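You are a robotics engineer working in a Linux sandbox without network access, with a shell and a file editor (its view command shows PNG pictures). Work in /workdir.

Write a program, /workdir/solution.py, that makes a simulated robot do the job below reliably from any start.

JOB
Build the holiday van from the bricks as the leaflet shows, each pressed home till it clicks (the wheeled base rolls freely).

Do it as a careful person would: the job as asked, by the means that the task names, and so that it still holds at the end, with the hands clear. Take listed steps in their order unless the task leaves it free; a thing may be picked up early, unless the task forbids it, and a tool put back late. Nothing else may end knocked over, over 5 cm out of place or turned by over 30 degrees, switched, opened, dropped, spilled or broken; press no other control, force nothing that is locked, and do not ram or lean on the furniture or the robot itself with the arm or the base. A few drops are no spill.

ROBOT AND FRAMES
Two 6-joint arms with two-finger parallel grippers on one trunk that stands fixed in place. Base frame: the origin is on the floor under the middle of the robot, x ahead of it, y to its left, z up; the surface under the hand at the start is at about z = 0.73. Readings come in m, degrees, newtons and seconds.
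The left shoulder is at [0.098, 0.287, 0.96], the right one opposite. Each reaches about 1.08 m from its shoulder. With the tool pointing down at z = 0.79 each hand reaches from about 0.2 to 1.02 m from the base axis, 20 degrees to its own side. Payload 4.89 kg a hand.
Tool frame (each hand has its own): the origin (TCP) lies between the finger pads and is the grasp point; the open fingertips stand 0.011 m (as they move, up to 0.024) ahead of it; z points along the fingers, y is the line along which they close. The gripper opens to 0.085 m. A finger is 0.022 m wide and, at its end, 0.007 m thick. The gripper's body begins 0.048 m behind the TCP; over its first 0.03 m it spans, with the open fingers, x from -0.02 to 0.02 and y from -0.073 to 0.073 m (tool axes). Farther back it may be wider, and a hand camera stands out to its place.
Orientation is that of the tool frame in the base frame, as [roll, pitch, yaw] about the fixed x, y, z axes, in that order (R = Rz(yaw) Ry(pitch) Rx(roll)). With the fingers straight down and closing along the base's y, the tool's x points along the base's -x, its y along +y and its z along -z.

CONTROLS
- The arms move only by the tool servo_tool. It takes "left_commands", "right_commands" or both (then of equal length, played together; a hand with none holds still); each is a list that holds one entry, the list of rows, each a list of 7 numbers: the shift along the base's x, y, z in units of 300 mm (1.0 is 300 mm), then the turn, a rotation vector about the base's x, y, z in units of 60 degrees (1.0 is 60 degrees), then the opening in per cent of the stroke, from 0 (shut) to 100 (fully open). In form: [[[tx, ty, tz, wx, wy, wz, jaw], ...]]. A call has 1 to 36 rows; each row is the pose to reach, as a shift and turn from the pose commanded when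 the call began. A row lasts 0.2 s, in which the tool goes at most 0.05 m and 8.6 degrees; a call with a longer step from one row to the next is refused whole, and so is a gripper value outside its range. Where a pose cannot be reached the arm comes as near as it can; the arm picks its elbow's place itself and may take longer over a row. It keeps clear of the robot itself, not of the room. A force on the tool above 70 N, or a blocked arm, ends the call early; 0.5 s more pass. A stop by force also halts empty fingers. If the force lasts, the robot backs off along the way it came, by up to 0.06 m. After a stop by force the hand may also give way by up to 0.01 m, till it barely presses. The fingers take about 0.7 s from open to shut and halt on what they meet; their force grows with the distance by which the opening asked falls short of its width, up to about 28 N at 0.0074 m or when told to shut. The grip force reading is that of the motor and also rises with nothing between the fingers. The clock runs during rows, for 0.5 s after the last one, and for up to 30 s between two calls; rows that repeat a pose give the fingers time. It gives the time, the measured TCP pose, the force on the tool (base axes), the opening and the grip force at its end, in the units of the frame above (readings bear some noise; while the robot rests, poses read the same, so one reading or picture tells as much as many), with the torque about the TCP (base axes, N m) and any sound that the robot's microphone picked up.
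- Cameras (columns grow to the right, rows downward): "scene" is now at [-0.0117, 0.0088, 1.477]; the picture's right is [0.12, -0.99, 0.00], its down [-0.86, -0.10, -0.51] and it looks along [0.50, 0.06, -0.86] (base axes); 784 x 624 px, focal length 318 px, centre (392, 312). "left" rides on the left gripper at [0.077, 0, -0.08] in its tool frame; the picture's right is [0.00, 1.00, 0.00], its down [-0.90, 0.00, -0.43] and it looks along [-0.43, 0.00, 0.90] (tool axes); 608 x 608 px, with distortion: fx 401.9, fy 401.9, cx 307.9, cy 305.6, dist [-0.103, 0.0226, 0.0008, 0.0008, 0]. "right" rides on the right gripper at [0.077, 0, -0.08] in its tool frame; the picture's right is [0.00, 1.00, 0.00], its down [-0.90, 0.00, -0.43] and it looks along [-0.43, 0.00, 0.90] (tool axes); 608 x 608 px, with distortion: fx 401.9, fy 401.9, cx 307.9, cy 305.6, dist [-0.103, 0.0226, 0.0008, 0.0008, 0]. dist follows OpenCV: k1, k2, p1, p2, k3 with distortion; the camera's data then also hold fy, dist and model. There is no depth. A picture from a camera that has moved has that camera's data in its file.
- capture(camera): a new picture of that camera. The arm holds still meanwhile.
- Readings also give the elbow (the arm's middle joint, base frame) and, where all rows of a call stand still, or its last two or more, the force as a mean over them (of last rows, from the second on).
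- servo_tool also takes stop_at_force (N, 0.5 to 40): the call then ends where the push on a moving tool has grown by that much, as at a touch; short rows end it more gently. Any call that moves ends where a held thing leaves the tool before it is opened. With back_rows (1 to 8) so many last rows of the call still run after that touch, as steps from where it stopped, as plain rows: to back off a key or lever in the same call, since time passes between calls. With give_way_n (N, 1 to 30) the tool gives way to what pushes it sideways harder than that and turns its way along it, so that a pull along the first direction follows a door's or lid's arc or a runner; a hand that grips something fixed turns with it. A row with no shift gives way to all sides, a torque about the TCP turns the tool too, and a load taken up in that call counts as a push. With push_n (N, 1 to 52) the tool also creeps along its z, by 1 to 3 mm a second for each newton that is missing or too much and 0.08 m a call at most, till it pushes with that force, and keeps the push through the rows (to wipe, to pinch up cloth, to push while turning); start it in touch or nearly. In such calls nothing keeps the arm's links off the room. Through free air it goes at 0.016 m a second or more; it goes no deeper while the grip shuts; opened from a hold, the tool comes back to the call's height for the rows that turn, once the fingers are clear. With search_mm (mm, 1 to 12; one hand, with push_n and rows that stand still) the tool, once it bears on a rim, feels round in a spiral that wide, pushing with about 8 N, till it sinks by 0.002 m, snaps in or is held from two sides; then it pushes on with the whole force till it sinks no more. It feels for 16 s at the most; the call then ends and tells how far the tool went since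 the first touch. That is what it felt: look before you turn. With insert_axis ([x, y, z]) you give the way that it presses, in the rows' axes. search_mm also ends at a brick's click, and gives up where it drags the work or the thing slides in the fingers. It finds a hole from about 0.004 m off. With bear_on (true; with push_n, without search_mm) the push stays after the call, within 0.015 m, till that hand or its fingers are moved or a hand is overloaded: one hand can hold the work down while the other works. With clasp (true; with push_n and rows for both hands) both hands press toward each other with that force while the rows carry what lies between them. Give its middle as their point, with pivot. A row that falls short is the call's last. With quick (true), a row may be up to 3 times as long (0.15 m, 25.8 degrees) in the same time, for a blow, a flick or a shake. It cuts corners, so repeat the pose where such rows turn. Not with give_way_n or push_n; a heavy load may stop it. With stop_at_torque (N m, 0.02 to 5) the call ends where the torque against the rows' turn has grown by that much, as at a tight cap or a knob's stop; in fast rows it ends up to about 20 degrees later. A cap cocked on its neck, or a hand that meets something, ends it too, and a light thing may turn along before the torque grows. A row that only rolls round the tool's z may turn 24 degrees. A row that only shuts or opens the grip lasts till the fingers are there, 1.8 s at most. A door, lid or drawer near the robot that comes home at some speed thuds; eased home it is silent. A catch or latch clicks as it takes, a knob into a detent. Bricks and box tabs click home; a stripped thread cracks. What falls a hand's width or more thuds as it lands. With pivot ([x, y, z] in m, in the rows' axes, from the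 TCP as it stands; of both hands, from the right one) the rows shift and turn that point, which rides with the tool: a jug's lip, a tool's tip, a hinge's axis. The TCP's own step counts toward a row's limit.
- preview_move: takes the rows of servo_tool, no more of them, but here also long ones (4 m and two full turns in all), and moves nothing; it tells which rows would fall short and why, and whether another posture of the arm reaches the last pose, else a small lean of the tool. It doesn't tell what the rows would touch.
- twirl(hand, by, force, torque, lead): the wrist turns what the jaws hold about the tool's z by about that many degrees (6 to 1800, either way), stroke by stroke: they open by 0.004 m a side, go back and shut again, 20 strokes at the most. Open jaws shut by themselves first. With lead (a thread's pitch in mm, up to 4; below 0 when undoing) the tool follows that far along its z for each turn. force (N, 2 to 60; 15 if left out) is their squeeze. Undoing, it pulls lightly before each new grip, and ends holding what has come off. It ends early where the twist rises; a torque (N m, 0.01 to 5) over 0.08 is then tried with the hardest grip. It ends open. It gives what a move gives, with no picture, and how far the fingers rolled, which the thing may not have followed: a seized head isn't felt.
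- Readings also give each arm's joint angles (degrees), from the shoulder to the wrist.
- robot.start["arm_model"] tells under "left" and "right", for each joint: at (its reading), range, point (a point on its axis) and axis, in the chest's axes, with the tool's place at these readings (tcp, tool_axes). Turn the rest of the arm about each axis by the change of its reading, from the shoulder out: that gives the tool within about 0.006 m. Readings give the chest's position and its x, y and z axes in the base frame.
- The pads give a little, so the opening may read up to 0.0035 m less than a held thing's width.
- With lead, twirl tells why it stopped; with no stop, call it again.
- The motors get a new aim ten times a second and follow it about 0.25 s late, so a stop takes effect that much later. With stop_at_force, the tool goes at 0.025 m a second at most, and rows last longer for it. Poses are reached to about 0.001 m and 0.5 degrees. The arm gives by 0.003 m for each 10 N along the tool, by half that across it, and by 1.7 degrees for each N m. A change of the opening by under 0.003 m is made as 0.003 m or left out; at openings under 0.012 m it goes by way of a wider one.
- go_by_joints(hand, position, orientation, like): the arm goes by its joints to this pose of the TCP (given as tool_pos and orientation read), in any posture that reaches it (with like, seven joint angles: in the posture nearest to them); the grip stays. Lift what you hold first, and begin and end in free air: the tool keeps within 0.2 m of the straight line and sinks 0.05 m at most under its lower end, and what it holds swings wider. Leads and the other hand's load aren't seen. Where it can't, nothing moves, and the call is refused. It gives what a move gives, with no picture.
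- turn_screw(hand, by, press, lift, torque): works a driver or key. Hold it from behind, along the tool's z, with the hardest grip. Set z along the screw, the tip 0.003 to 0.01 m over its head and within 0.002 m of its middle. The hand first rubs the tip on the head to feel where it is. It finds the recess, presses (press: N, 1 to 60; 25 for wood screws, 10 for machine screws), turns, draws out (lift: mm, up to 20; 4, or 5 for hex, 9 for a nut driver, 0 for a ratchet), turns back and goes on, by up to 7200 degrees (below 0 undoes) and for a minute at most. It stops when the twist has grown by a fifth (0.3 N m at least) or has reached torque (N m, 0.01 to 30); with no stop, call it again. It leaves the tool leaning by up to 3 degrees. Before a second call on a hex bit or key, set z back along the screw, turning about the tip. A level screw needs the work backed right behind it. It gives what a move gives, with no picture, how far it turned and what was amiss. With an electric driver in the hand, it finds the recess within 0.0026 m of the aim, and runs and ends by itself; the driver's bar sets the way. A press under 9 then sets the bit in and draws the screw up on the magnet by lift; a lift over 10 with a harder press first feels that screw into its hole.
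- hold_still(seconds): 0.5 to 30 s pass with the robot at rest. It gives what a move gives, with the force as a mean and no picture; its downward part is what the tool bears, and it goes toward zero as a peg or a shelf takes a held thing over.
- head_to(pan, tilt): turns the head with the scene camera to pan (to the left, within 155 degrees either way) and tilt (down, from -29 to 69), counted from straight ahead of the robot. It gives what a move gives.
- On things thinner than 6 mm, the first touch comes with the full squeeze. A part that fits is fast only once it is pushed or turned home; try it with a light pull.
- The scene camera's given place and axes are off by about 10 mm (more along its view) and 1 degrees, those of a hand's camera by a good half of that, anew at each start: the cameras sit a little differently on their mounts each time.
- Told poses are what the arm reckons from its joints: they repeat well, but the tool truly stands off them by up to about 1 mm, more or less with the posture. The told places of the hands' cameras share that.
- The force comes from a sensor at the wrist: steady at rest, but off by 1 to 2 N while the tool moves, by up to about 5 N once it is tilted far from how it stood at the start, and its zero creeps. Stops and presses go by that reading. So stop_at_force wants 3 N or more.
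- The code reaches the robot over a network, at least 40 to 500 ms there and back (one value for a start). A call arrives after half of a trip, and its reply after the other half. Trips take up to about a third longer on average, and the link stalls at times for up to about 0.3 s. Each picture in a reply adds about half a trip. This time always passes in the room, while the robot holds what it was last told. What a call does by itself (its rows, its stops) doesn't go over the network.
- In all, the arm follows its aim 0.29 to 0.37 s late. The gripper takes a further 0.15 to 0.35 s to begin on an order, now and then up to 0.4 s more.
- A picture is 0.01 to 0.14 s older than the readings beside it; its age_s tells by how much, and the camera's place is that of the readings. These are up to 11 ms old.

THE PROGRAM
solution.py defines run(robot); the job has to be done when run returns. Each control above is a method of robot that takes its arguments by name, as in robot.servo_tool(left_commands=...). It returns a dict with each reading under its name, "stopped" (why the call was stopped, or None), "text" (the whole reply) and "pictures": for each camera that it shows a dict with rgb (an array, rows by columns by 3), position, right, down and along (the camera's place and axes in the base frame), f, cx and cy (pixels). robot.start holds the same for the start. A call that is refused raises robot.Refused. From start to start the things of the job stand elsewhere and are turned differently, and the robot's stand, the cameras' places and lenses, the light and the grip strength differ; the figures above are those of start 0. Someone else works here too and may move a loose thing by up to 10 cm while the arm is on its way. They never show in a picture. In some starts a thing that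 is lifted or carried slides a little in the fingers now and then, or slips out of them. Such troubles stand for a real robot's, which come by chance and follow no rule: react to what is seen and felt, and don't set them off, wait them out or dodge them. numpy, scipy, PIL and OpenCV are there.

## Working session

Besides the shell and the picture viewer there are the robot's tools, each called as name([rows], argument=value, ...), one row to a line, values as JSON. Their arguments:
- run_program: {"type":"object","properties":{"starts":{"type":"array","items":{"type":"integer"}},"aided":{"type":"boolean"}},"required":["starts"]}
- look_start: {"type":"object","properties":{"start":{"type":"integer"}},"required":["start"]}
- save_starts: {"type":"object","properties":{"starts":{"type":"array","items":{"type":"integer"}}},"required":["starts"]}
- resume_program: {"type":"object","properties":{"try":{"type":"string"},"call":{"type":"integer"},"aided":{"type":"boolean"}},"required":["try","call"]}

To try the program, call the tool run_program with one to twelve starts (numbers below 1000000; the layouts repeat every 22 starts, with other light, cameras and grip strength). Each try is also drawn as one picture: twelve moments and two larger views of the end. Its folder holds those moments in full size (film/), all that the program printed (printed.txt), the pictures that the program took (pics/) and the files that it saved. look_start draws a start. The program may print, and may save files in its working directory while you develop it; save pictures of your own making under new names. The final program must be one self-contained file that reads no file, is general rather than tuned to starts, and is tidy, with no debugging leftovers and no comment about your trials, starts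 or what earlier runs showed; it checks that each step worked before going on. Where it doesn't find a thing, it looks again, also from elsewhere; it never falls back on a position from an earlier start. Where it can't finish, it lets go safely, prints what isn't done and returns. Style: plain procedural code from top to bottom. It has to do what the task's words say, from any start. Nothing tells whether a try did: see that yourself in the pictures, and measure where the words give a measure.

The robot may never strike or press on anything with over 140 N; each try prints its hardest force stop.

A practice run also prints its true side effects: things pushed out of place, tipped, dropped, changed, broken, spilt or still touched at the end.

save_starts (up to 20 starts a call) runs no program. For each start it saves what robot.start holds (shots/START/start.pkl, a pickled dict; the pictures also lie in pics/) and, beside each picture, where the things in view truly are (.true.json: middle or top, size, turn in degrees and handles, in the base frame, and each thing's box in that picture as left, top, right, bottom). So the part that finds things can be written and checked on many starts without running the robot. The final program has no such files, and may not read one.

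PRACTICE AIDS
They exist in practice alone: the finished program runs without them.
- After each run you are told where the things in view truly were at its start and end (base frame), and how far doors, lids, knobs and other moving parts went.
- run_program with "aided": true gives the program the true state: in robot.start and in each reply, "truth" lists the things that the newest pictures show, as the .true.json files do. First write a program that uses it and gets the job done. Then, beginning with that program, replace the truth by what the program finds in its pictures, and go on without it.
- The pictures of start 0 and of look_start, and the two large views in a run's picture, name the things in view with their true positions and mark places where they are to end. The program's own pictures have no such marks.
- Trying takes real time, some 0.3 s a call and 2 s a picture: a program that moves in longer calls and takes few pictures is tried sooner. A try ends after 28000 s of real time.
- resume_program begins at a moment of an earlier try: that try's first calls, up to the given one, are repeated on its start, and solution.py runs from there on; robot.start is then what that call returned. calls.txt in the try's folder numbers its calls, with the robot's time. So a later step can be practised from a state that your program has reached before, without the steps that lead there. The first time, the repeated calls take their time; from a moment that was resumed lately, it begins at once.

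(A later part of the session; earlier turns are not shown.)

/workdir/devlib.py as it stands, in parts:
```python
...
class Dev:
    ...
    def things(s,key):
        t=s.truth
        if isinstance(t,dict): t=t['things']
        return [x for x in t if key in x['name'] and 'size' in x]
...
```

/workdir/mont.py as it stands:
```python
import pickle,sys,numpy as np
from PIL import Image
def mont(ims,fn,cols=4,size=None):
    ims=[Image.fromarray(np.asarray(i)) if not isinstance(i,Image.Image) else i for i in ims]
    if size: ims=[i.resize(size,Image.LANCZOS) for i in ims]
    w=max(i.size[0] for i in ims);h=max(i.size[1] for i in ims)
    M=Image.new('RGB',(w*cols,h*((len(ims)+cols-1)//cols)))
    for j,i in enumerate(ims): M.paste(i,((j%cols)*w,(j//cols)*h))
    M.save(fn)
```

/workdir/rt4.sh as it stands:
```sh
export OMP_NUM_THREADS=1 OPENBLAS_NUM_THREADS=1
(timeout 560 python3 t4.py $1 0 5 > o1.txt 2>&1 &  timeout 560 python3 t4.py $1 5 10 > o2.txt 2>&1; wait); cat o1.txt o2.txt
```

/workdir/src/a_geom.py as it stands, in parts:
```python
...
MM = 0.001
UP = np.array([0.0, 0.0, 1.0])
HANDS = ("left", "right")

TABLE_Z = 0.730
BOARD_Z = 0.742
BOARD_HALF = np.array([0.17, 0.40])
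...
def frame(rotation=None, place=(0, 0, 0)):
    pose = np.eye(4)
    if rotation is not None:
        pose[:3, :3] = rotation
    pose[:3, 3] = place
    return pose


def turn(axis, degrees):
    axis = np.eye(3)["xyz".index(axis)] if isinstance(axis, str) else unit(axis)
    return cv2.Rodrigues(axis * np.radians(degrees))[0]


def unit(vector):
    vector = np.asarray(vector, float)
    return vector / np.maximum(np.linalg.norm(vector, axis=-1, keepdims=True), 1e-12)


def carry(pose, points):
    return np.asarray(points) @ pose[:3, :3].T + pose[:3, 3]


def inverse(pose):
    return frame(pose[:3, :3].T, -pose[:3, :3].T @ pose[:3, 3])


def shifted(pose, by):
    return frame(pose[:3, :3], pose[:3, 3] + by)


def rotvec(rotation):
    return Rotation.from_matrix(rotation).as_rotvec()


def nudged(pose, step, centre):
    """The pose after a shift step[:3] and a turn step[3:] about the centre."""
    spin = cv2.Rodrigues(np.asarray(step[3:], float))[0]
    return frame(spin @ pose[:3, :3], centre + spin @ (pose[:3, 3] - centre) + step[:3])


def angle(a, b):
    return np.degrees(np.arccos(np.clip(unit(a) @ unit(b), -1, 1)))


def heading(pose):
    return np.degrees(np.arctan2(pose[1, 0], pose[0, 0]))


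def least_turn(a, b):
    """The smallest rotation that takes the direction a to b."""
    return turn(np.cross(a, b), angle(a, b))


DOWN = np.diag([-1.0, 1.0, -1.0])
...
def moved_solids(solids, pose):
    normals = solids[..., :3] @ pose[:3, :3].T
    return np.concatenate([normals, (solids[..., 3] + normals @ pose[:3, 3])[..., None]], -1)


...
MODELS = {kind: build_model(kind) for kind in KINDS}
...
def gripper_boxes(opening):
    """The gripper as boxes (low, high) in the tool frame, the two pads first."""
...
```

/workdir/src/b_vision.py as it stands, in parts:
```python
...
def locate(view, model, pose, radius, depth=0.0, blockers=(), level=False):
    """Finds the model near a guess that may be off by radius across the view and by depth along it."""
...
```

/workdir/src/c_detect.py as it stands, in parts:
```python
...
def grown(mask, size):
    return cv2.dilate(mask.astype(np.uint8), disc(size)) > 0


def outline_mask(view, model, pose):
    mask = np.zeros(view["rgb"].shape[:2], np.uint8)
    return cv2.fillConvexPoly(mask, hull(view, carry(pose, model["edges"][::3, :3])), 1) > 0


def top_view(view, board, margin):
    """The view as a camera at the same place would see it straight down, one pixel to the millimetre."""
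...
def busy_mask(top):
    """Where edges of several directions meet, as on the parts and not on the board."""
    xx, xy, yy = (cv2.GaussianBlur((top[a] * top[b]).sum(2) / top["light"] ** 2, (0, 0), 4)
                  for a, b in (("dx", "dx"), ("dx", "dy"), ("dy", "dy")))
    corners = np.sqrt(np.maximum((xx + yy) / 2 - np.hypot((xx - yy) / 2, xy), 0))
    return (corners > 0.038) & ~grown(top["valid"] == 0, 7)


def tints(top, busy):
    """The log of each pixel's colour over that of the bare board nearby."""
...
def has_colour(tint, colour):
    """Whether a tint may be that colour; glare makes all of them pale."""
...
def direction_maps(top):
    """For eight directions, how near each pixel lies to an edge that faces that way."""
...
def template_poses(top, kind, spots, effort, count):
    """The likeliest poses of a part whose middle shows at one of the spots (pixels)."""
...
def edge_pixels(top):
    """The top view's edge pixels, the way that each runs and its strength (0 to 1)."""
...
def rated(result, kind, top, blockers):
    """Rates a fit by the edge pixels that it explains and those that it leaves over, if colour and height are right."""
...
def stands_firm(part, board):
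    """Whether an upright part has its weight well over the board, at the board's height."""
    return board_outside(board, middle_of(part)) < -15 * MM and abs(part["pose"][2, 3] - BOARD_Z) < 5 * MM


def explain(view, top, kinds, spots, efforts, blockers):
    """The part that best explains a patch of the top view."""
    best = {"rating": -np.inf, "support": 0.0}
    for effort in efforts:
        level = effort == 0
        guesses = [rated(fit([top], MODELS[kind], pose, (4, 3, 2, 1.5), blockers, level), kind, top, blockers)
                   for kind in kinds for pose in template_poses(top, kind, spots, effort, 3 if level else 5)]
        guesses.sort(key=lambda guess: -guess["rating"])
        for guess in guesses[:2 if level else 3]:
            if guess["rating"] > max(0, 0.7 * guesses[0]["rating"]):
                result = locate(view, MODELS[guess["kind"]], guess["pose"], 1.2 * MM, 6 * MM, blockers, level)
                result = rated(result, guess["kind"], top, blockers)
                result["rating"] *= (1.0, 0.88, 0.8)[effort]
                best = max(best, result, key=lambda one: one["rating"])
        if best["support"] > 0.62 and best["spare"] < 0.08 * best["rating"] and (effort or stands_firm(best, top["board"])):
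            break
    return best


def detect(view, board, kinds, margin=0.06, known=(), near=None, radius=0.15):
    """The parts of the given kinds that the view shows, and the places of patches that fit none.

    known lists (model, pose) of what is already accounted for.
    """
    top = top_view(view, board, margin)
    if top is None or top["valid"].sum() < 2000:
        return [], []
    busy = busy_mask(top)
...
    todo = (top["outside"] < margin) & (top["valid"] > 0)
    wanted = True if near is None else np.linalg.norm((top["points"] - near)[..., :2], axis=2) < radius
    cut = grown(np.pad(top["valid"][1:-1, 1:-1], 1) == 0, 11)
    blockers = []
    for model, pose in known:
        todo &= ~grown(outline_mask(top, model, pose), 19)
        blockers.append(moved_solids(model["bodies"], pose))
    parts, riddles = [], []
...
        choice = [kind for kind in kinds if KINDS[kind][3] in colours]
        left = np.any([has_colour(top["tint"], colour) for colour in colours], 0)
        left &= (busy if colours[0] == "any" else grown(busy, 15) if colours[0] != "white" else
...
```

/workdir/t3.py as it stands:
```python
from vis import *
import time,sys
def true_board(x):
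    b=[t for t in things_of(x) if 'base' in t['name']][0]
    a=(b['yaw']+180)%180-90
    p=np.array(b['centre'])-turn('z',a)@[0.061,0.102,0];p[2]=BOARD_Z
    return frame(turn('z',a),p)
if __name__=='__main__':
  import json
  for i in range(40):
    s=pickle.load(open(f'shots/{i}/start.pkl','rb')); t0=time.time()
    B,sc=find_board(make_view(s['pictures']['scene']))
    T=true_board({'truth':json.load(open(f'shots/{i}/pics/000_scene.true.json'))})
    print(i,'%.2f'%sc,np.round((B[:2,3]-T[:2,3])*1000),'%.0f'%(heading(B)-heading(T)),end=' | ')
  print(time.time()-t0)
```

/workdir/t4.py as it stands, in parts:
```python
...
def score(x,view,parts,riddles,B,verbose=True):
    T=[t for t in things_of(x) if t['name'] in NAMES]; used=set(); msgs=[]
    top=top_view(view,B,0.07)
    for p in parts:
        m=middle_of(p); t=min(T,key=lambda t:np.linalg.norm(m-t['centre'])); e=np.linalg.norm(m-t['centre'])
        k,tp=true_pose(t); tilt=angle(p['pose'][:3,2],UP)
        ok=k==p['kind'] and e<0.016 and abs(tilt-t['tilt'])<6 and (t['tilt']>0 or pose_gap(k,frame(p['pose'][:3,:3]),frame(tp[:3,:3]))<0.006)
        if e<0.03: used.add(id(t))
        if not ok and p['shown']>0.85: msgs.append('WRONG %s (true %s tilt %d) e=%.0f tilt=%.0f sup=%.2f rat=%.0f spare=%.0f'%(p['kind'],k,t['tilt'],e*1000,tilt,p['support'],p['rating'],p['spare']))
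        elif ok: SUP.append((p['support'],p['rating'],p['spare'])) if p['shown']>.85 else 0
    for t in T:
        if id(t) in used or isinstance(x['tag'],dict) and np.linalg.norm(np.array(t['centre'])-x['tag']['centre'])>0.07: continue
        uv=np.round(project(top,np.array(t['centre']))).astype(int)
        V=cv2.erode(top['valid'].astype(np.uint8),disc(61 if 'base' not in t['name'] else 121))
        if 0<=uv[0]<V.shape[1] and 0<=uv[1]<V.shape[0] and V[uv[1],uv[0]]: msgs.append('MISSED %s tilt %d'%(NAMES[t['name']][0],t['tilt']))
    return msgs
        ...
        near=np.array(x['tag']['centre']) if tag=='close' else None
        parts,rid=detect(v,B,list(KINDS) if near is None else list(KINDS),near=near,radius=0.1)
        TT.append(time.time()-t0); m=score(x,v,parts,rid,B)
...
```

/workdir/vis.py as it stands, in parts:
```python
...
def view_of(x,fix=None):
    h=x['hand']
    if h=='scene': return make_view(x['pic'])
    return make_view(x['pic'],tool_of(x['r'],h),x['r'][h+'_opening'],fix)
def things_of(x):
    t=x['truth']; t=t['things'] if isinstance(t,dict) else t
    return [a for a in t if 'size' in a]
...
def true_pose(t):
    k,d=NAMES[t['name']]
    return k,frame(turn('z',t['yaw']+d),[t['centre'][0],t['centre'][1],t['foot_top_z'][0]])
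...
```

```bash
cd /workdir; cat > t14.py <<'E'
from vis import *
from t3 import true_board
FIX=pickle.load(open('fix.pkl','rb'))
import builtins
old=rated
def rated2(result,kind,top,bl):
    r=old(result,kind,top,bl); print('  ',kind,np.round(r['pose'][:3,3]*1000),round(heading(r['pose'])),'tilt %.0f sup %.2f rat %.0f'%(angle(r['pose'][:3,2],UP),r['support'],r['rating'])); return r
import vis; vis.rated=rated2
f='runs/009_start4/data.pkl'; d=pickle.load(open(f,'rb'))['data']; B=true_board(d[0])
x=[x for x in d if x['tag']=='survey'][1]; v=view_of(x); print(things_of(d[0])[0]); detect(v,B,['van'])
x=d[9]; print(x['tag']['name'],[t for t in things_of(x) if 'four window' in t['name']]);v=view_of(x,FIX[f,x['hand']]); detect(v,B,['window','windscreen'],near=np.array(x['tag']['centre']),radius=0.1)
f='runs/009_start13/data.pkl'; d=pickle.load(open(f,'rb'))['data']; B=true_board(d[0])
x=d[12]; v=view_of(x,FIX[f,x['hand']]); print(x['tag']);detect(v,B,['window','windscreen'],near=np.array(x['tag']['centre']),radius=0.1)
top=top_view(v,B,0.06); b=busy_mask(top); t=tints(top,b)
mont([top['rgb'].astype(np.uint8),np.dstack([b,has_colour(t,'white'),t[...,1]>0.2]).astype(np.uint8)*255*top['valid'][...,None]],'pics/a.png',2)
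E
python3 t14.py
```

```text
{'name': 'dark grey wheeled base', 'centre': [0.516, 0.122, 0.76], 'size': [0.128, 0.09, 0.036], 'yaw': -90.0, 'tilt': 0, 'foot_top_z': [0.742, 0.778]}
   van [515. 121. 744.] -89 tilt 0 sup 0.29 rat 353
   van [515. 121. 744.] 91 tilt 0 sup 0.29 rat 344
   van [516. 121. 741.] -95 tilt 0 sup 0.25 rat 47
   van [513. 122. 746.] -91 tilt 0 sup 0.69 rat 1733
   van [513. 122. 746.] 89 tilt 0 sup 0.69 rat 1733
   van [438. 266. 733.] -169 tilt 0 sup 0.17 rat 4
   van [439. 260. 730.] 3 tilt 0 sup 0.20 rat 147
   van [402. 290. 737.] 97 tilt 0 sup 0.19 rat 128
   van [442. 267. 719.] 6 tilt 0 sup 0.32 rat 312
   van [406. 295. 720.] 96 tilt 0 sup 0.27 rat 265
   van [252.  58. 739.] -90 tilt 0 sup 0.26 rat -46
   van [252.  58. 738.] 90 tilt 0 sup 0.26 rat -47
   van [251.  64. 733.] 88 tilt 0 sup 0.18 rat -50
   van [310.  20. 736.] -119 tilt 0 sup 0.21 rat -60
   van [326.  10. 730.] 61 tilt 0 sup 0.21 rat 73
   van [312.  54. 721.] 152 tilt 0 sup 0.19 rat -79
   van [326.   9. 722.] 61 tilt 0 sup 0.27 rat 97
   van [349. 262. 739.] 171 tilt 0 sup 0.23 rat 7
   van [317. 286. 738.] 87 tilt 0 sup 0.17 rat -232
   van [317. 269. 733.] 83 tilt 0 sup 0.19 rat -185
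   van [349. 264. 735.] 172 tilt 0 sup 0.27 rat 34
   van [313. 172. 736.] 90 tilt 0 sup 0.17 rat -244
   van [303. 174. 739.] -180 tilt 0 sup 0.20 rat -47
   van [302. 172. 736.] -177 tilt 0 sup 0.18 rat -118
   van [ 448. -171.  728.] -79 tilt 0 sup 0.14 rat 10
   van [ 441. -157.  750.] -74 tilt 0 sup 0.10 rat -66
   van [ 452. -163.  742.] -66 tilt 0 sup 0.09 rat -54
   van [ 454. -179.  717.] -79 tilt 0 sup 0.17 rat 70
blue two-by-four brick [{'name': 'white one-by-four window frame', 'centre': [0.321, 0.334, 0.763], 'size': [0.064, 0.016, 0.043], 'yaw': 97.0, 'tilt': 0, 'foot_top_z': [0.742, 0.785]}]
   window [478. 422. 733.] 3 tilt 0 sup 0.20 rat -inf
   window [421. 405. 731.] 174 tilt 0 sup 0.23 rat -inf
   window [440. 419. 732.] 87 tilt 0 sup 0.19 rat -inf
   windscreen [478. 424. 727.] 94 tilt 0 sup 0.18 rat -inf
   windscreen [441. 427. 736.] 163 tilt 0 sup 0.24 rat -inf
   windscreen [437. 430. 733.] 176 tilt 0 sup 0.17 rat -inf
   window [320. 341. 742.] 97 tilt 0 sup 0.73 rat 314
   window [322. 318. 744.] 97 tilt 0 sup 0.45 rat 81
   window [294. 360. 737.] 82 tilt 0 sup 0.18 rat 30
   windscreen [321. 331. 742.] 7 tilt 0 sup 0.55 rat 203
   windscreen [300. 354. 737.] 19 tilt 0 sup 0.19 rat -inf
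   windscreen [293. 352. 739.] 172 tilt 0 sup 0.18 rat 29
   window [320. 341. 742.] 97 tilt 0 sup 0.75 rat 322
   window [279. 373. 751.] 92 tilt 0 sup 0.41 rat -inf
   window [279. 392. 740.] 3 tilt 0 sup 0.54 rat 114
   window [278. 364. 722.] 84 tilt 0 sup 0.27 rat -inf
   windscreen [278. 368. 741.] 1 tilt 0 sup 0.49 rat -inf
   windscreen [279. 369. 739.] 175 tilt 0 sup 0.26 rat -inf
   windscreen [277. 392. 742.] 93 tilt 0 sup 0.37 rat 64
   window [279. 392. 739.] 3 tilt 0 sup 0.40 rat 96
   window [343. 424. 731.] 76 tilt 0 sup 0.15 rat -inf
   window [342. 441. 743.] 120 tilt 0 sup 0.21 rat -inf
   window [321. 427. 736.] 2 tilt 0 sup 0.24 rat -inf
   windscreen [325. 427. 733.] 91 tilt 0 sup 0.23 rat -inf
   windscreen [326. 425. 740.] 98 tilt 0 sup 0.16 rat -inf
   windscreen [348. 449. 730.] 168 tilt 0 sup 0.13 rat -inf
   window [323. 420. 735.] 179 tilt 82 sup 0.54 rat -inf
   window [328. 420. 735.] 180 tilt 81 sup 0.52 rat -inf
   window [323. 458. 740.] 0 tilt 98 sup 0.41 rat -inf
   window [353. 430. 727.] 118 tilt 25 sup 0.22 rat -inf
   window [331. 425. 748.] -4 tilt 35 sup 0.32 rat -inf
   windscreen [324. 420. 735.] -97 tilt 81 sup 0.50 rat -inf
   windscreen [324. 458. 741.] -97 tilt 98 sup 0.37 rat -inf
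   windscreen [330. 459. 743.] -32 tilt 97 sup 0.20 rat -inf
   windscreen [349. 436. 728.] 33 tilt 22 sup 0.25 rat -inf
   windscreen [342. 427. 743.] 90 tilt 23 sup 0.24 rat -inf
   window [316. 427. 741.] 1 tilt 14 sup 0.26 rat -inf
   window [324. 420. 733.] 177 tilt 81 sup 0.44 rat -inf
   window [346. 456. 745.] -5 tilt 99 sup 0.29 rat -inf
   window [323. 457. 746.] -4 tilt 99 sup 0.30 rat -inf
   window [328. 442. 726.] 2 tilt 5 sup 0.31 rat -inf
   windscreen [321. 418. 746.] -160 tilt 81 sup 0.42 rat -inf
   windscreen [368. 447. 758.] -163 tilt 114 sup 0.24 rat -inf
   windscreen [336. 456. 745.] -176 tilt 95 sup 0.27 rat -inf
   windscreen [316. 432. 745.] 88 tilt 21 sup 0.25 rat -inf
   windscreen [333. 430. 771.] -147 tilt 157 sup 0.19 rat -inf
   window [383. 388. 730.] 17 tilt 0 sup 0.10 rat 22
   window [379. 391. 735.] 28 tilt 0 sup 0.15 rat 44
   window [371. 399. 727.] 124 tilt 0 sup 0.10 rat -inf
   windscreen [373. 398. 737.] 31 tilt 0 sup 0.16 rat -inf
   windscreen [368. 397. 742.] 24 tilt 0 sup 0.17 rat -inf
   windscreen [372. 385. 735.] 123 tilt 0 sup 0.10 rat 31
   window [383. 392. 727.] 26 tilt 0 sup 0.14 rat 42
   windscreen [375. 387. 731.] 122 tilt 0 sup 0.10 rat 40
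   window [367. 395. 734.] 25 tilt 13 sup 0.41 rat -inf
   window [379. 388. 723.] 24 tilt 25 sup 0.26 rat -inf
   window [373. 397. 728.] 26 tilt 10 sup 0.38 rat -inf
   window [359. 382. 760.] 135 tilt 89 sup 0.21 rat 46
   window [358. 393. 736.] 22 tilt 11 sup 0.22 rat -inf
   windscreen [360. 392. 733.] 116 tilt 13 sup 0.37 rat -inf
   windscreen [370. 392. 748.] 30 tilt 8 sup 0.19 rat 22
   windscreen [375. 392. 745.] 40 tilt 7 sup 0.14 rat 42
   windscreen [380. 385. 734.] 106 tilt 31 sup 0.15 rat 61
   windscreen [358. 399. 770.] 36 tilt 173 sup 0.12 rat 6
   windscreen [383. 386. 729.] 105 tilt 30 sup 0.12 rat 60
   window [359. 383. 760.] 166 tilt 88 sup 0.16 rat 41
   window [373. 397. 732.] 27 tilt 12 sup 0.36 rat -inf
   window [367. 395. 735.] 25 tilt 11 sup 0.37 rat -inf
   window [346. 389. 747.] 15 tilt 34 sup 0.25 rat -inf
   window [372. 400. 747.] 33 tilt 32 sup 0.29 rat -inf
   window [373. 382. 741.] 22 tilt 20 sup 0.30 rat 37
   windscreen [361. 392. 733.] 115 tilt 13 sup 0.37 rat -inf
   windscreen [343. 386. 762.] 118 tilt 100 sup 0.26 rat -inf
   windscreen [352. 388. 752.] 110 tilt 38 sup 0.14 rat -inf
   windscreen [371. 404. 761.] -50 tilt 74 sup 0.17 rat -inf
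   windscreen [362. 393. 734.] 116 tilt 10 sup 0.32 rat -inf
   window [375. 382. 738.] 22 tilt 21 sup 0.28 rat 41
{'name': 'white one-by-three window frame', 'centre': [0.381, 0.346, 0.738], 'size': [0.048, 0.016, 0.043], 'yaw': 7.0, 'tilt': 90, 'foot_top_z': [0.73, 0.746]}
   window [380. 333. 739.] -180 tilt 0 sup 0.27 rat 40
   window [360. 347. 735.] 85 tilt 0 sup 0.21 rat -inf
   window [309. 337. 732.] 0 tilt 0 sup 0.27 rat -inf
   windscreen [356. 332. 730.] 89 tilt 0 sup 0.27 rat -inf
   windscreen [388. 337. 738.] 79 tilt 0 sup 0.19 rat 29
   windscreen [392. 331. 726.] 90 tilt 0 sup 0.28 rat 65
   windscreen [391. 331. 718.] 90 tilt 0 sup 0.26 rat 62
```

View /workdir/pics/a.png

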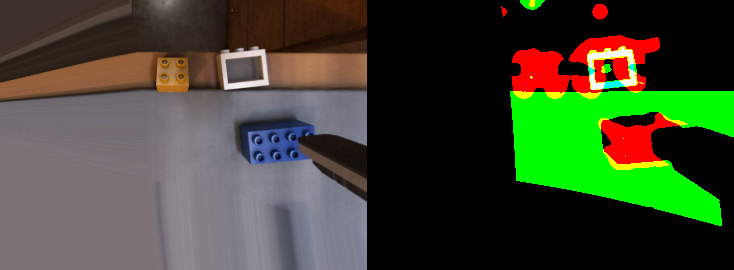

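```bash
cd /workdir; python3 - <<'E'
s=open('src/c_detect.py').read()
a=s.index('def explain')
s=s[:a]+'''def explain(view, top, kinds, spots, efforts, blockers):
    """The part that best explains a patch of the top view."""
    best = {"rating": -np.inf, "support": 0.0}
    for effort in efforts:
        level = effort == 0
        guesses = [rated(fit([top], MODELS[kind], pose, (4, 3, 2, 1.5), blockers, level), kind, top, blockers)
                   for kind in kinds for pose in template_poses(top, kind, spots, effort, 3 if level else 5)]
        guesses.sort(key=lambda guess: -guess["rating"])
        for rank, guess in enumerate(guesses):
            kind = guess["kind"]
            rivals = sum(other["kind"] == kind for other in guesses[:rank])
            if kind == "van" or guess["rating"] > max(60, 0.5 * guesses[0]["rating"]) and rivals < (2 if level else 3):
                result = locate(view, MODELS[kind], guess["pose"], 2.4 * MM, 6 * MM, blockers, level)
                result = rated(result, kind, top, blockers)
                result["rating"] *= (1.0, 0.88, 0.8)[effort]
                best = max(best, result, key=lambda one: one["rating"])
        if best["support"] > 0.62 and best["spare"] < 0.08 * best["rating"] and (effort or stands_firm(best, top["board"])):
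            break
    return best


def patch_mask(top, busy, colours):
    """The pixels that may show parts of these colours."""
    mask = np.any([has_colour(top["tint"], colour) for colour in colours], 0)
    if "white" in colours:
        mask &= busy | grown(busy, 41) & (top["tint"][..., 1] > 0.2)
    else:
        mask &= busy if "any" in colours else grown(busy, 15)
    return cv2.morphologyEx(mask.astype(np.uint8), cv2.MORPH_OPEN, np.ones((3, 3))) > 0


def detect(view, board, kinds, margin=0.06, known=(), near=None, radius=0.15):
    """The parts of the given kinds that the view shows, and the places of patches that fit none.

    known lists the parts that are already accounted for.
    """
    top = top_view(view, board, margin)
    if top is None or top["valid"].sum() < 2000:
        return [], []
    busy = busy_mask(top)
    top.update(tint=tints(top, busy), maps=direction_maps(top), edges=edge_pixels(top))
    wanted = (top["outside"] < margin) & (top["valid"] > 0)
    if near is not None:
        wanted &= np.linalg.norm((top["points"] - near)[..., :2], axis=2) < radius
    inner = cv2.distanceTransform(np.pad(top["valid"][1:-1, 1:-1], 1), cv2.DIST_L2, 3) > 22
    taken, blockers = np.zeros_like(busy), []
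    for part in known:
        taken |= outline_mask(top, MODELS[part["kind"]], part["pose"])
        blockers.append(moved_solids(MODELS[part["kind"]]["bodies"], part["pose"]))
    parts, riddles = [], []
    for colours in (["any"], ["blue"], ["green"], ["red"], ["white", "yellow"]):
        choice = [kind for kind in kinds if KINDS[kind][3] in colours]
        size, least = (30, 0.4) if "any" in colours else (15, 0.085)
        left = patch_mask(top, busy, colours) & (top["outside"] < margin)
        for _ in range(2 if "any" in colours else 16):
            left &= ~grown(taken, 19)
            density = cv2.GaussianBlur(left.astype(np.float32), (0, 0), size) * (wanted & ~taken)
            if not choice or density.max() < least:
                break
            seed = np.unravel_index(density.argmax(), density.shape)
            around = np.hypot(*(np.indices(busy.shape) - np.reshape(seed, (2, 1, 1)))) < 1.8 * size
            spots = np.argwhere((around & ~taken)[::2, ::2])[:, ::-1] * 2
            thorough = inner[seed] and "any" not in colours
            best = explain(view, top, choice, spots, (0, 1, 2) if thorough else (0,), blockers)
            if best["rating"] > 120 and best["support"] > 0.5:
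                taken |= outline_mask(top, MODELS[best["kind"]], best["pose"])
                blockers.append(moved_solids(MODELS[best["kind"]]["bodies"], best["pose"]))
                parts.append(best)
                if "any" in colours:
                    break
            else:
                left &= ~grown(around, 13)
                if thorough:
                    riddles.append(top["points"][seed])
    return parts, riddles
'''
open('src/c_detect.py','w').write(s)
s=open('t3.py').read()
s=s.replace("    p=np.array(b['centre'])-turn('z',a)@[0.061,0.102,0];","    p=np.array(b['centre'])-turn('z',a)@[0.061,0.102+0.116*(abs(b['centre'][0]-0.668)<.004 and abs(b['centre'][1]-0.14)<0.006),0];")
open('t3.py','w').write(s)
s=open('t4.py').read()
s=s.replace("parts,rid=detect(v,B,list(KINDS) if near is None else list(KINDS),near=near,radius=0.1)","van=[dict(kind='van',pose=true_pose(t)[1]) for t in things_of(d[0]) if 'base' in t['name']]\n        parts,rid=detect(v,B,list(KINDS)[:-1],near=near,radius=0.1,known=van)").replace("if id(t) in used or","if id(t) in used or 'base' in t['name'] or")
open('t4.py','w').write(s)
E
bash rt4.sh close; bash rt4.sh survey
```

```text
007_start0/d 9 3 3 6.3s ['WRONG slope (true brick tilt 90) e=1 tilt=89 sup=0.67 rat=300 spare=8']
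007_start3/d 14 4 0 5.3s ['WRONG window (true windscreen tilt 0) e=9 tilt=0 sup=0.75 rat=447 spare=43']
009_start18/ 12 3 0 3.2s ['WRONG window (true windscreen tilt 0) e=7 tilt=0 sup=0.62 rat=388 spare=52']
009_start18/ 22 2 0 2.2s ['WRONG window (true windscreen tilt 0) e=8 tilt=0 sup=0.65 rat=331 spare=70']
009_start18/ 25 2 1 4.5s ['WRONG window (true windscreen tilt 0) e=7 tilt=0 sup=0.64 rat=201 spare=76']
time [2.03 5.19 7.3 ] 146 [[  0.54   0.58   0.68   0.82   0.88   0.92]
 [200.3  209.66 251.69 516.65 821.13 868.91]
 [  0.     0.72   2.15  16.68  67.92  96.59]]
time [ 2.38  5.32 10.56] 181 [[  0.5    0.58   0.66   0.8    0.88   0.91]
 [161.15 216.47 278.43 532.96 795.72 846.7 ]
 [  0.     0.     1.98  20.88  65.86 128.14]]
007_start0/d 1 8 1 9.1s ['WRONG slope (true brick tilt 90) e=1 tilt=89 sup=0.69 rat=240 spare=0']
time [10.14 17.55 20.21] 134 [[  0.54   0.55   0.6    0.73   0.85   0.91]
 [177.76 207.06 240.5  496.01 729.55 877.62]
 [  0.     0.     0.    11.86  52.72  78.58]]
time [ 9.76 18.67 20.31] 140 [[  0.52   0.53   0.59   0.73   0.84   0.9 ]
 [178.9  223.3  241.12 484.6  734.64 813.42]
 [  0.     0.     0.9   14.69  46.89  66.54]]
```

```bash
cd /workdir; cat > src/d_motion.py <<'E'


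# ---------------------------------------------------------------- moving the arms

def tool_pose(job, hand):
    now = job["now"]
    return frame(Rotation.from_euler("xyz", now[hand + "_orientation"], degrees=True).as_matrix(), now[hand + "_tool_pos"])


def arm_chain(job, hand, angles):
    """The tool's pose and the joints' places and axes at these joint angles."""
    arm, move = job["arms"][hand], job["chest"]
    places, axes = [], []
    for at, point, axis, value in zip(arm["at"], arm["point"], arm["axis"], angles):
        places.append(carry(move, point))
        axes.append(move[:3, :3] @ axis)
        spin = turn(axis, value - at)
        move = move @ frame(spin, point - spin @ point)
    return move @ frame(np.transpose(arm["tool_axes"]), arm["tcp"]), np.array(places), np.array(axes)


def shoulder(job, hand):
    return carry(job["chest"], job["arms"][hand]["point"][0])


def bearing(job, hand, point):
    """The direction in which the point lies from the hand's shoulder."""
    way = point - shoulder(job, hand)
    return np.degrees(np.arctan2(way[1], way[0]))


def lean_and_yaw(pose, about=0.0):
    """A tool's orientation as a lean (rotation vector) after a yaw within a half turn of about."""
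    lean = least_turn(-UP, pose[:3, 2])
    return rotvec(lean), about + (heading(lean.T @ pose[:3, :3] @ DOWN) - about + 180) % 360 - 180


def hanging(yaw, lean=(0, 0, 0)):
    return cv2.Rodrigues(np.array(lean, float))[0] @ turn("z", yaw) @ DOWN


def joint_angles(job, hand, pose):
    """The joint angles that put the tool at the pose, elbow up, or None."""
    arm = job["arms"][hand]
    angles, (low, high) = np.array(arm["at"], float), np.transpose(arm["range"])
    swing = bearing(job, hand, pose[:3, 3] - 0.24 * pose[:3, 2]) - bearing(job, hand, carry(job["chest"], arm["tcp"]))
    angles[0] += swing
    angles[6] = angles[0] - lean_and_yaw(pose, angles[0])[1]
    for _ in range(20):
        tool, places, axes = arm_chain(job, hand, angles)
        miss = np.r_[pose[:3, 3] - tool[:3, 3], 0.3 * rotvec(pose[:3, :3] @ tool[:3, :3].T)]
        if np.linalg.norm(miss) < MM:
            return angles if ((angles >= low + 5) & (angles <= high - 5) | (low == high)).all() else None
        slopes = np.c_[np.cross(axes, tool[:3, 3] - places), 0.3 * axes]
        step = np.degrees(slopes @ np.linalg.solve(slopes.T @ slopes + 1e-4 * np.eye(6), miss))
        angles += step * min(1, 25 / np.abs(step).max())
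        angles[3] = max(angles[3], 5)
    return None


def reaches(job, hand, pose, bend=22):
    """Whether the arm gets there with the elbow bent, its links over the board and clear of what is on it."""
    angles = joint_angles(job, hand, pose)
    if angles is None or angles[3] < bend or not 20 < angles[5] < 160:
        return False
    links = np.r_[arm_chain(job, hand, angles)[1][4:], carry(pose, [(0, 0, -0.242), (0.085, 0, -0.1)])]
    x, y, z = carry(inverse(job["board"]), links).T
    inside = (x < 0.2) & (np.abs(y) < 0.61) & (x + np.abs(y) < 0.7)
    high = z[:4] > 0.07 + np.array([clear_height(job, link) for link in links[:4]]) - BOARD_Z - 0.025
    other = PARKS[HANDS[hand == "left"]]
    return inside.all() and high.all() and np.linalg.norm((links - other)[:, :2], axis=1).min() > 0.17


def clear_height(job, place):
    """The height from which on nothing on the board is in the way near this place."""
    height = BOARD_Z + 0.065
    if job["van"] is None:
        return height + 0.06
    gap = np.linalg.norm((place - job["van"]["pose"][:3, 3])[:2])
    return max(height, np.interp(gap, (0.22, 0.3), (BOARD_Z + MODELS["van"]["high"][2] + 0.018, height)))


def raised(job, hand, pose):
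    """The pose, lifted till the gripper and its load are clear of all things."""
    points = GRIPPER_GRID @ np.zeros(3) if False else gripper_points(job["now"][hand + "_opening"])
    if job["held"] is not None and job["held"]["hand"] == hand:
        points = np.r_[points, carry(job["held"]["grip"], MODELS[job["held"]["kind"]]["corners"])]
    return shifted(pose, UP * max(0, clear_height(job, pose[:3, 3]) - carry(pose, points)[:, 2].min()))


def servo(job, hand, poses, start, **options):
    """One call that runs the tool through the poses, counted from the pose start."""
    rows = [[*((pose[:3, 3] - start[:3, 3]) / 0.3), *(np.degrees(rotvec(pose[:3, :3] @ start[:3, :3].T)) / 60),
             job["jaws"][hand]] for pose in poses]
    job["now"] = job["robot"].servo_tool(**{hand + "_commands": [np.array(rows).tolist()]}, **options)
    return job["now"]


def follow(job, hand, poses, stride=0.04, **options):
    """Moves the tool straight from pose to pose; False if it was stopped on the way."""
    path = [tool_pose(job, hand)]
    for pose in poses:
        last = path[-1]
        step = np.r_[pose[:3, 3] - last[:3, 3], rotvec(pose[:3, :3] @ last[:3, :3].T)]
        count = int(np.ceil(max(np.linalg.norm(step[:3]) / stride, np.degrees(np.linalg.norm(step[3:])) / 7.1) - 1e-4))
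        path += [nudged(last, step * (i + 1) / count, last[:3, 3]) for i in range(count)]
    path.append(path[-1])
    while len(path) > 1:
        turned = [np.degrees(np.linalg.norm(rotvec(pose[:3, :3] @ path[0][:3, :3].T))) for pose in path[:37]]
        end = next((i for i, degrees in enumerate(turned) if degrees > 115), len(turned) - 1)
        if servo(job, hand, path[1:end + 1], path[0], **options)["stopped"]:
            return False
        path = path[end:]
    return True


def travel(job, hand, goal):
    """Moves the tool up, over the things on the board and down to the goal."""
    start, angles = tool_pose(job, hand), job["now"][hand + "_joint angles"]
    aim = joint_angles(job, hand, goal)
    lean0, yaw0 = lean_and_yaw(start, angles[0] - angles[6])
    lean1, yaw1 = lean_and_yaw(goal, bearing(job, hand, goal[:3, 3]) if aim is None else aim[0] - aim[6])
    count = 1 + int(max(np.linalg.norm(goal[:3, 3] - start[:3, 3]) / 0.035,
                        (abs(yaw1 - yaw0) + np.degrees(np.linalg.norm(lean1 - lean0))) / 7))
    way = [raised(job, hand, frame(hanging(yaw0 + share * (yaw1 - yaw0), lean0 + share * (lean1 - lean0)),
                                   start[:3, 3] + share * (goal[:3, 3] - start[:3, 3])))
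           for share in np.linspace(0, 1, count + 1)]
    if not follow(job, hand, way + [goal]):
        return False
    if 1.5 * MM < np.linalg.norm(tool_pose(job, hand)[:3, 3] - goal[:3, 3]) < 0.03:
        follow(job, hand, [goal])
    return np.linalg.norm(tool_pose(job, hand)[:3, 3] - goal[:3, 3]) < 3 * MM


def set_jaws(job, hand, opening):
    """Opens or shuts the fingers on the spot; gives the opening that they reach."""
    job["jaws"][hand] = float(np.clip(100 * opening / STROKE, 0, 100))
    return servo(job, hand, [np.eye(4)], np.eye(4))[hand + "_opening"]


def park(job, hand):
    goal = frame(DOWN, PARKS[hand])
    if np.linalg.norm(tool_pose(job, hand)[:3, 3] - PARKS[hand]) > 0.02:
        travel(job, hand, goal)


def take_turn(job, hand):
    """Gets the other hand out of this one's way."""
    park(job, HANDS[hand == "left"])


def viewpoint(job, hand, point, distance, yaw, lean=(0, 0, 0)):
    """A pose that aims the tool at the point, leaning toward the shoulder as far as the reach asks, or None."""
    home = unit((shoulder(job, hand) - point) * (1, 1, 0))
    for extra in range(0, 35, 5):
        rotation = turn(np.cross(UP, home), extra) @ hanging(yaw, lean)
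        pose = frame(rotation, point - distance * rotation[:, 2])
        if reaches(job, hand, pose):
            return pose
    return None
E
python3 - <<'E'
s=open('/workdir/src/d_motion.py').read()
s=s.replace("GRIPPER_GRID @ np.zeros(3) if False else ","")
open('/workdir/src/d_motion.py','w').write(s)
s=open('/workdir/src/a_geom.py').read()
s=s.replace('''HANDS = ("left", "right")
''','''HANDS = ("left", "right")
PARKS = {"left": np.array([0.40, 0.42, 1.12]), "right": np.array([0.40, -0.32, 1.12])}
STROKE = 85.3 * MM
''')
s+='''

def gripper_points(opening):
    """Points throughout the gripper, in the tool frame."""
    shares = np.array(list(itertools.product(np.linspace(0, 1, 4), (0, 1), (0, 0.3, 1))))
    low, high = gripper_boxes(opening).transpose(1, 0, 2)[:, :, None]
    return (low + shares * (high - low)).reshape(-1, 3)
'''
open('/workdir/src/a_geom.py','w').write(s)
E
```

```text
(no output)
```

```bash
cd /workdir; wc -l src/*; grep -n "PARKS\|def gripper_points" src/a_geom.py; python3 -c "from vis import *; print(len(gripper_points(0.064)))"
cat > t14.py <<'E'
from vis import *
from t3 import true_board
FIX=pickle.load(open('fix.pkl','rb'))
ims=[]
for st,n in ((3,14),(18,12),(18,22),(18,25)):
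    f=glob.glob('runs/00[79]_start%d/data.pkl'%st)[0]; d=pickle.load(open(f,'rb'))['data']; B=true_board(d[0])
    x=d[n]; v=view_of(x,FIX[f,x['hand']]); t=[t for t in things_of(x) if 'four window' in t['name']][0]
    print(x['tag']['name'],np.linalg.norm(np.array(t['centre'])-x['tag']['centre']), fit([v],MODELS['windscreen'],true_pose(t)[1])['support'],fit([v],MODELS['windscreen'],true_pose(t)[1])['shown'])
    ims.append(cv2.resize(v['rgb'].astype(np.uint8),(300,300)))
mont(ims,'pics/a.png',4)
E
python3 t14.py
```

```text
  318 src/a_geom.py
  155 src/b_vision.py
  311 src/c_detect.py
  160 src/d_motion.py
  944 total
18:PARKS = {"left": np.array([0.40, 0.42, 1.12]), "right": np.array([0.40, -0.32, 1.12])}
314:def gripper_points(opening):
312
yellow two-by-two brick 0.12466755792907794 0.8253727902202943 0.797244094488189
white one-by-three window frame 0.1290620006043607 0.7079245165617706 0.8422090729783037
blue two-by-four brick 0.1195784261478633 0.6986120710476111 0.6767895878524945
blue two-by-four brick 0.13231024147812598 0.7025634600819903 1.0
```

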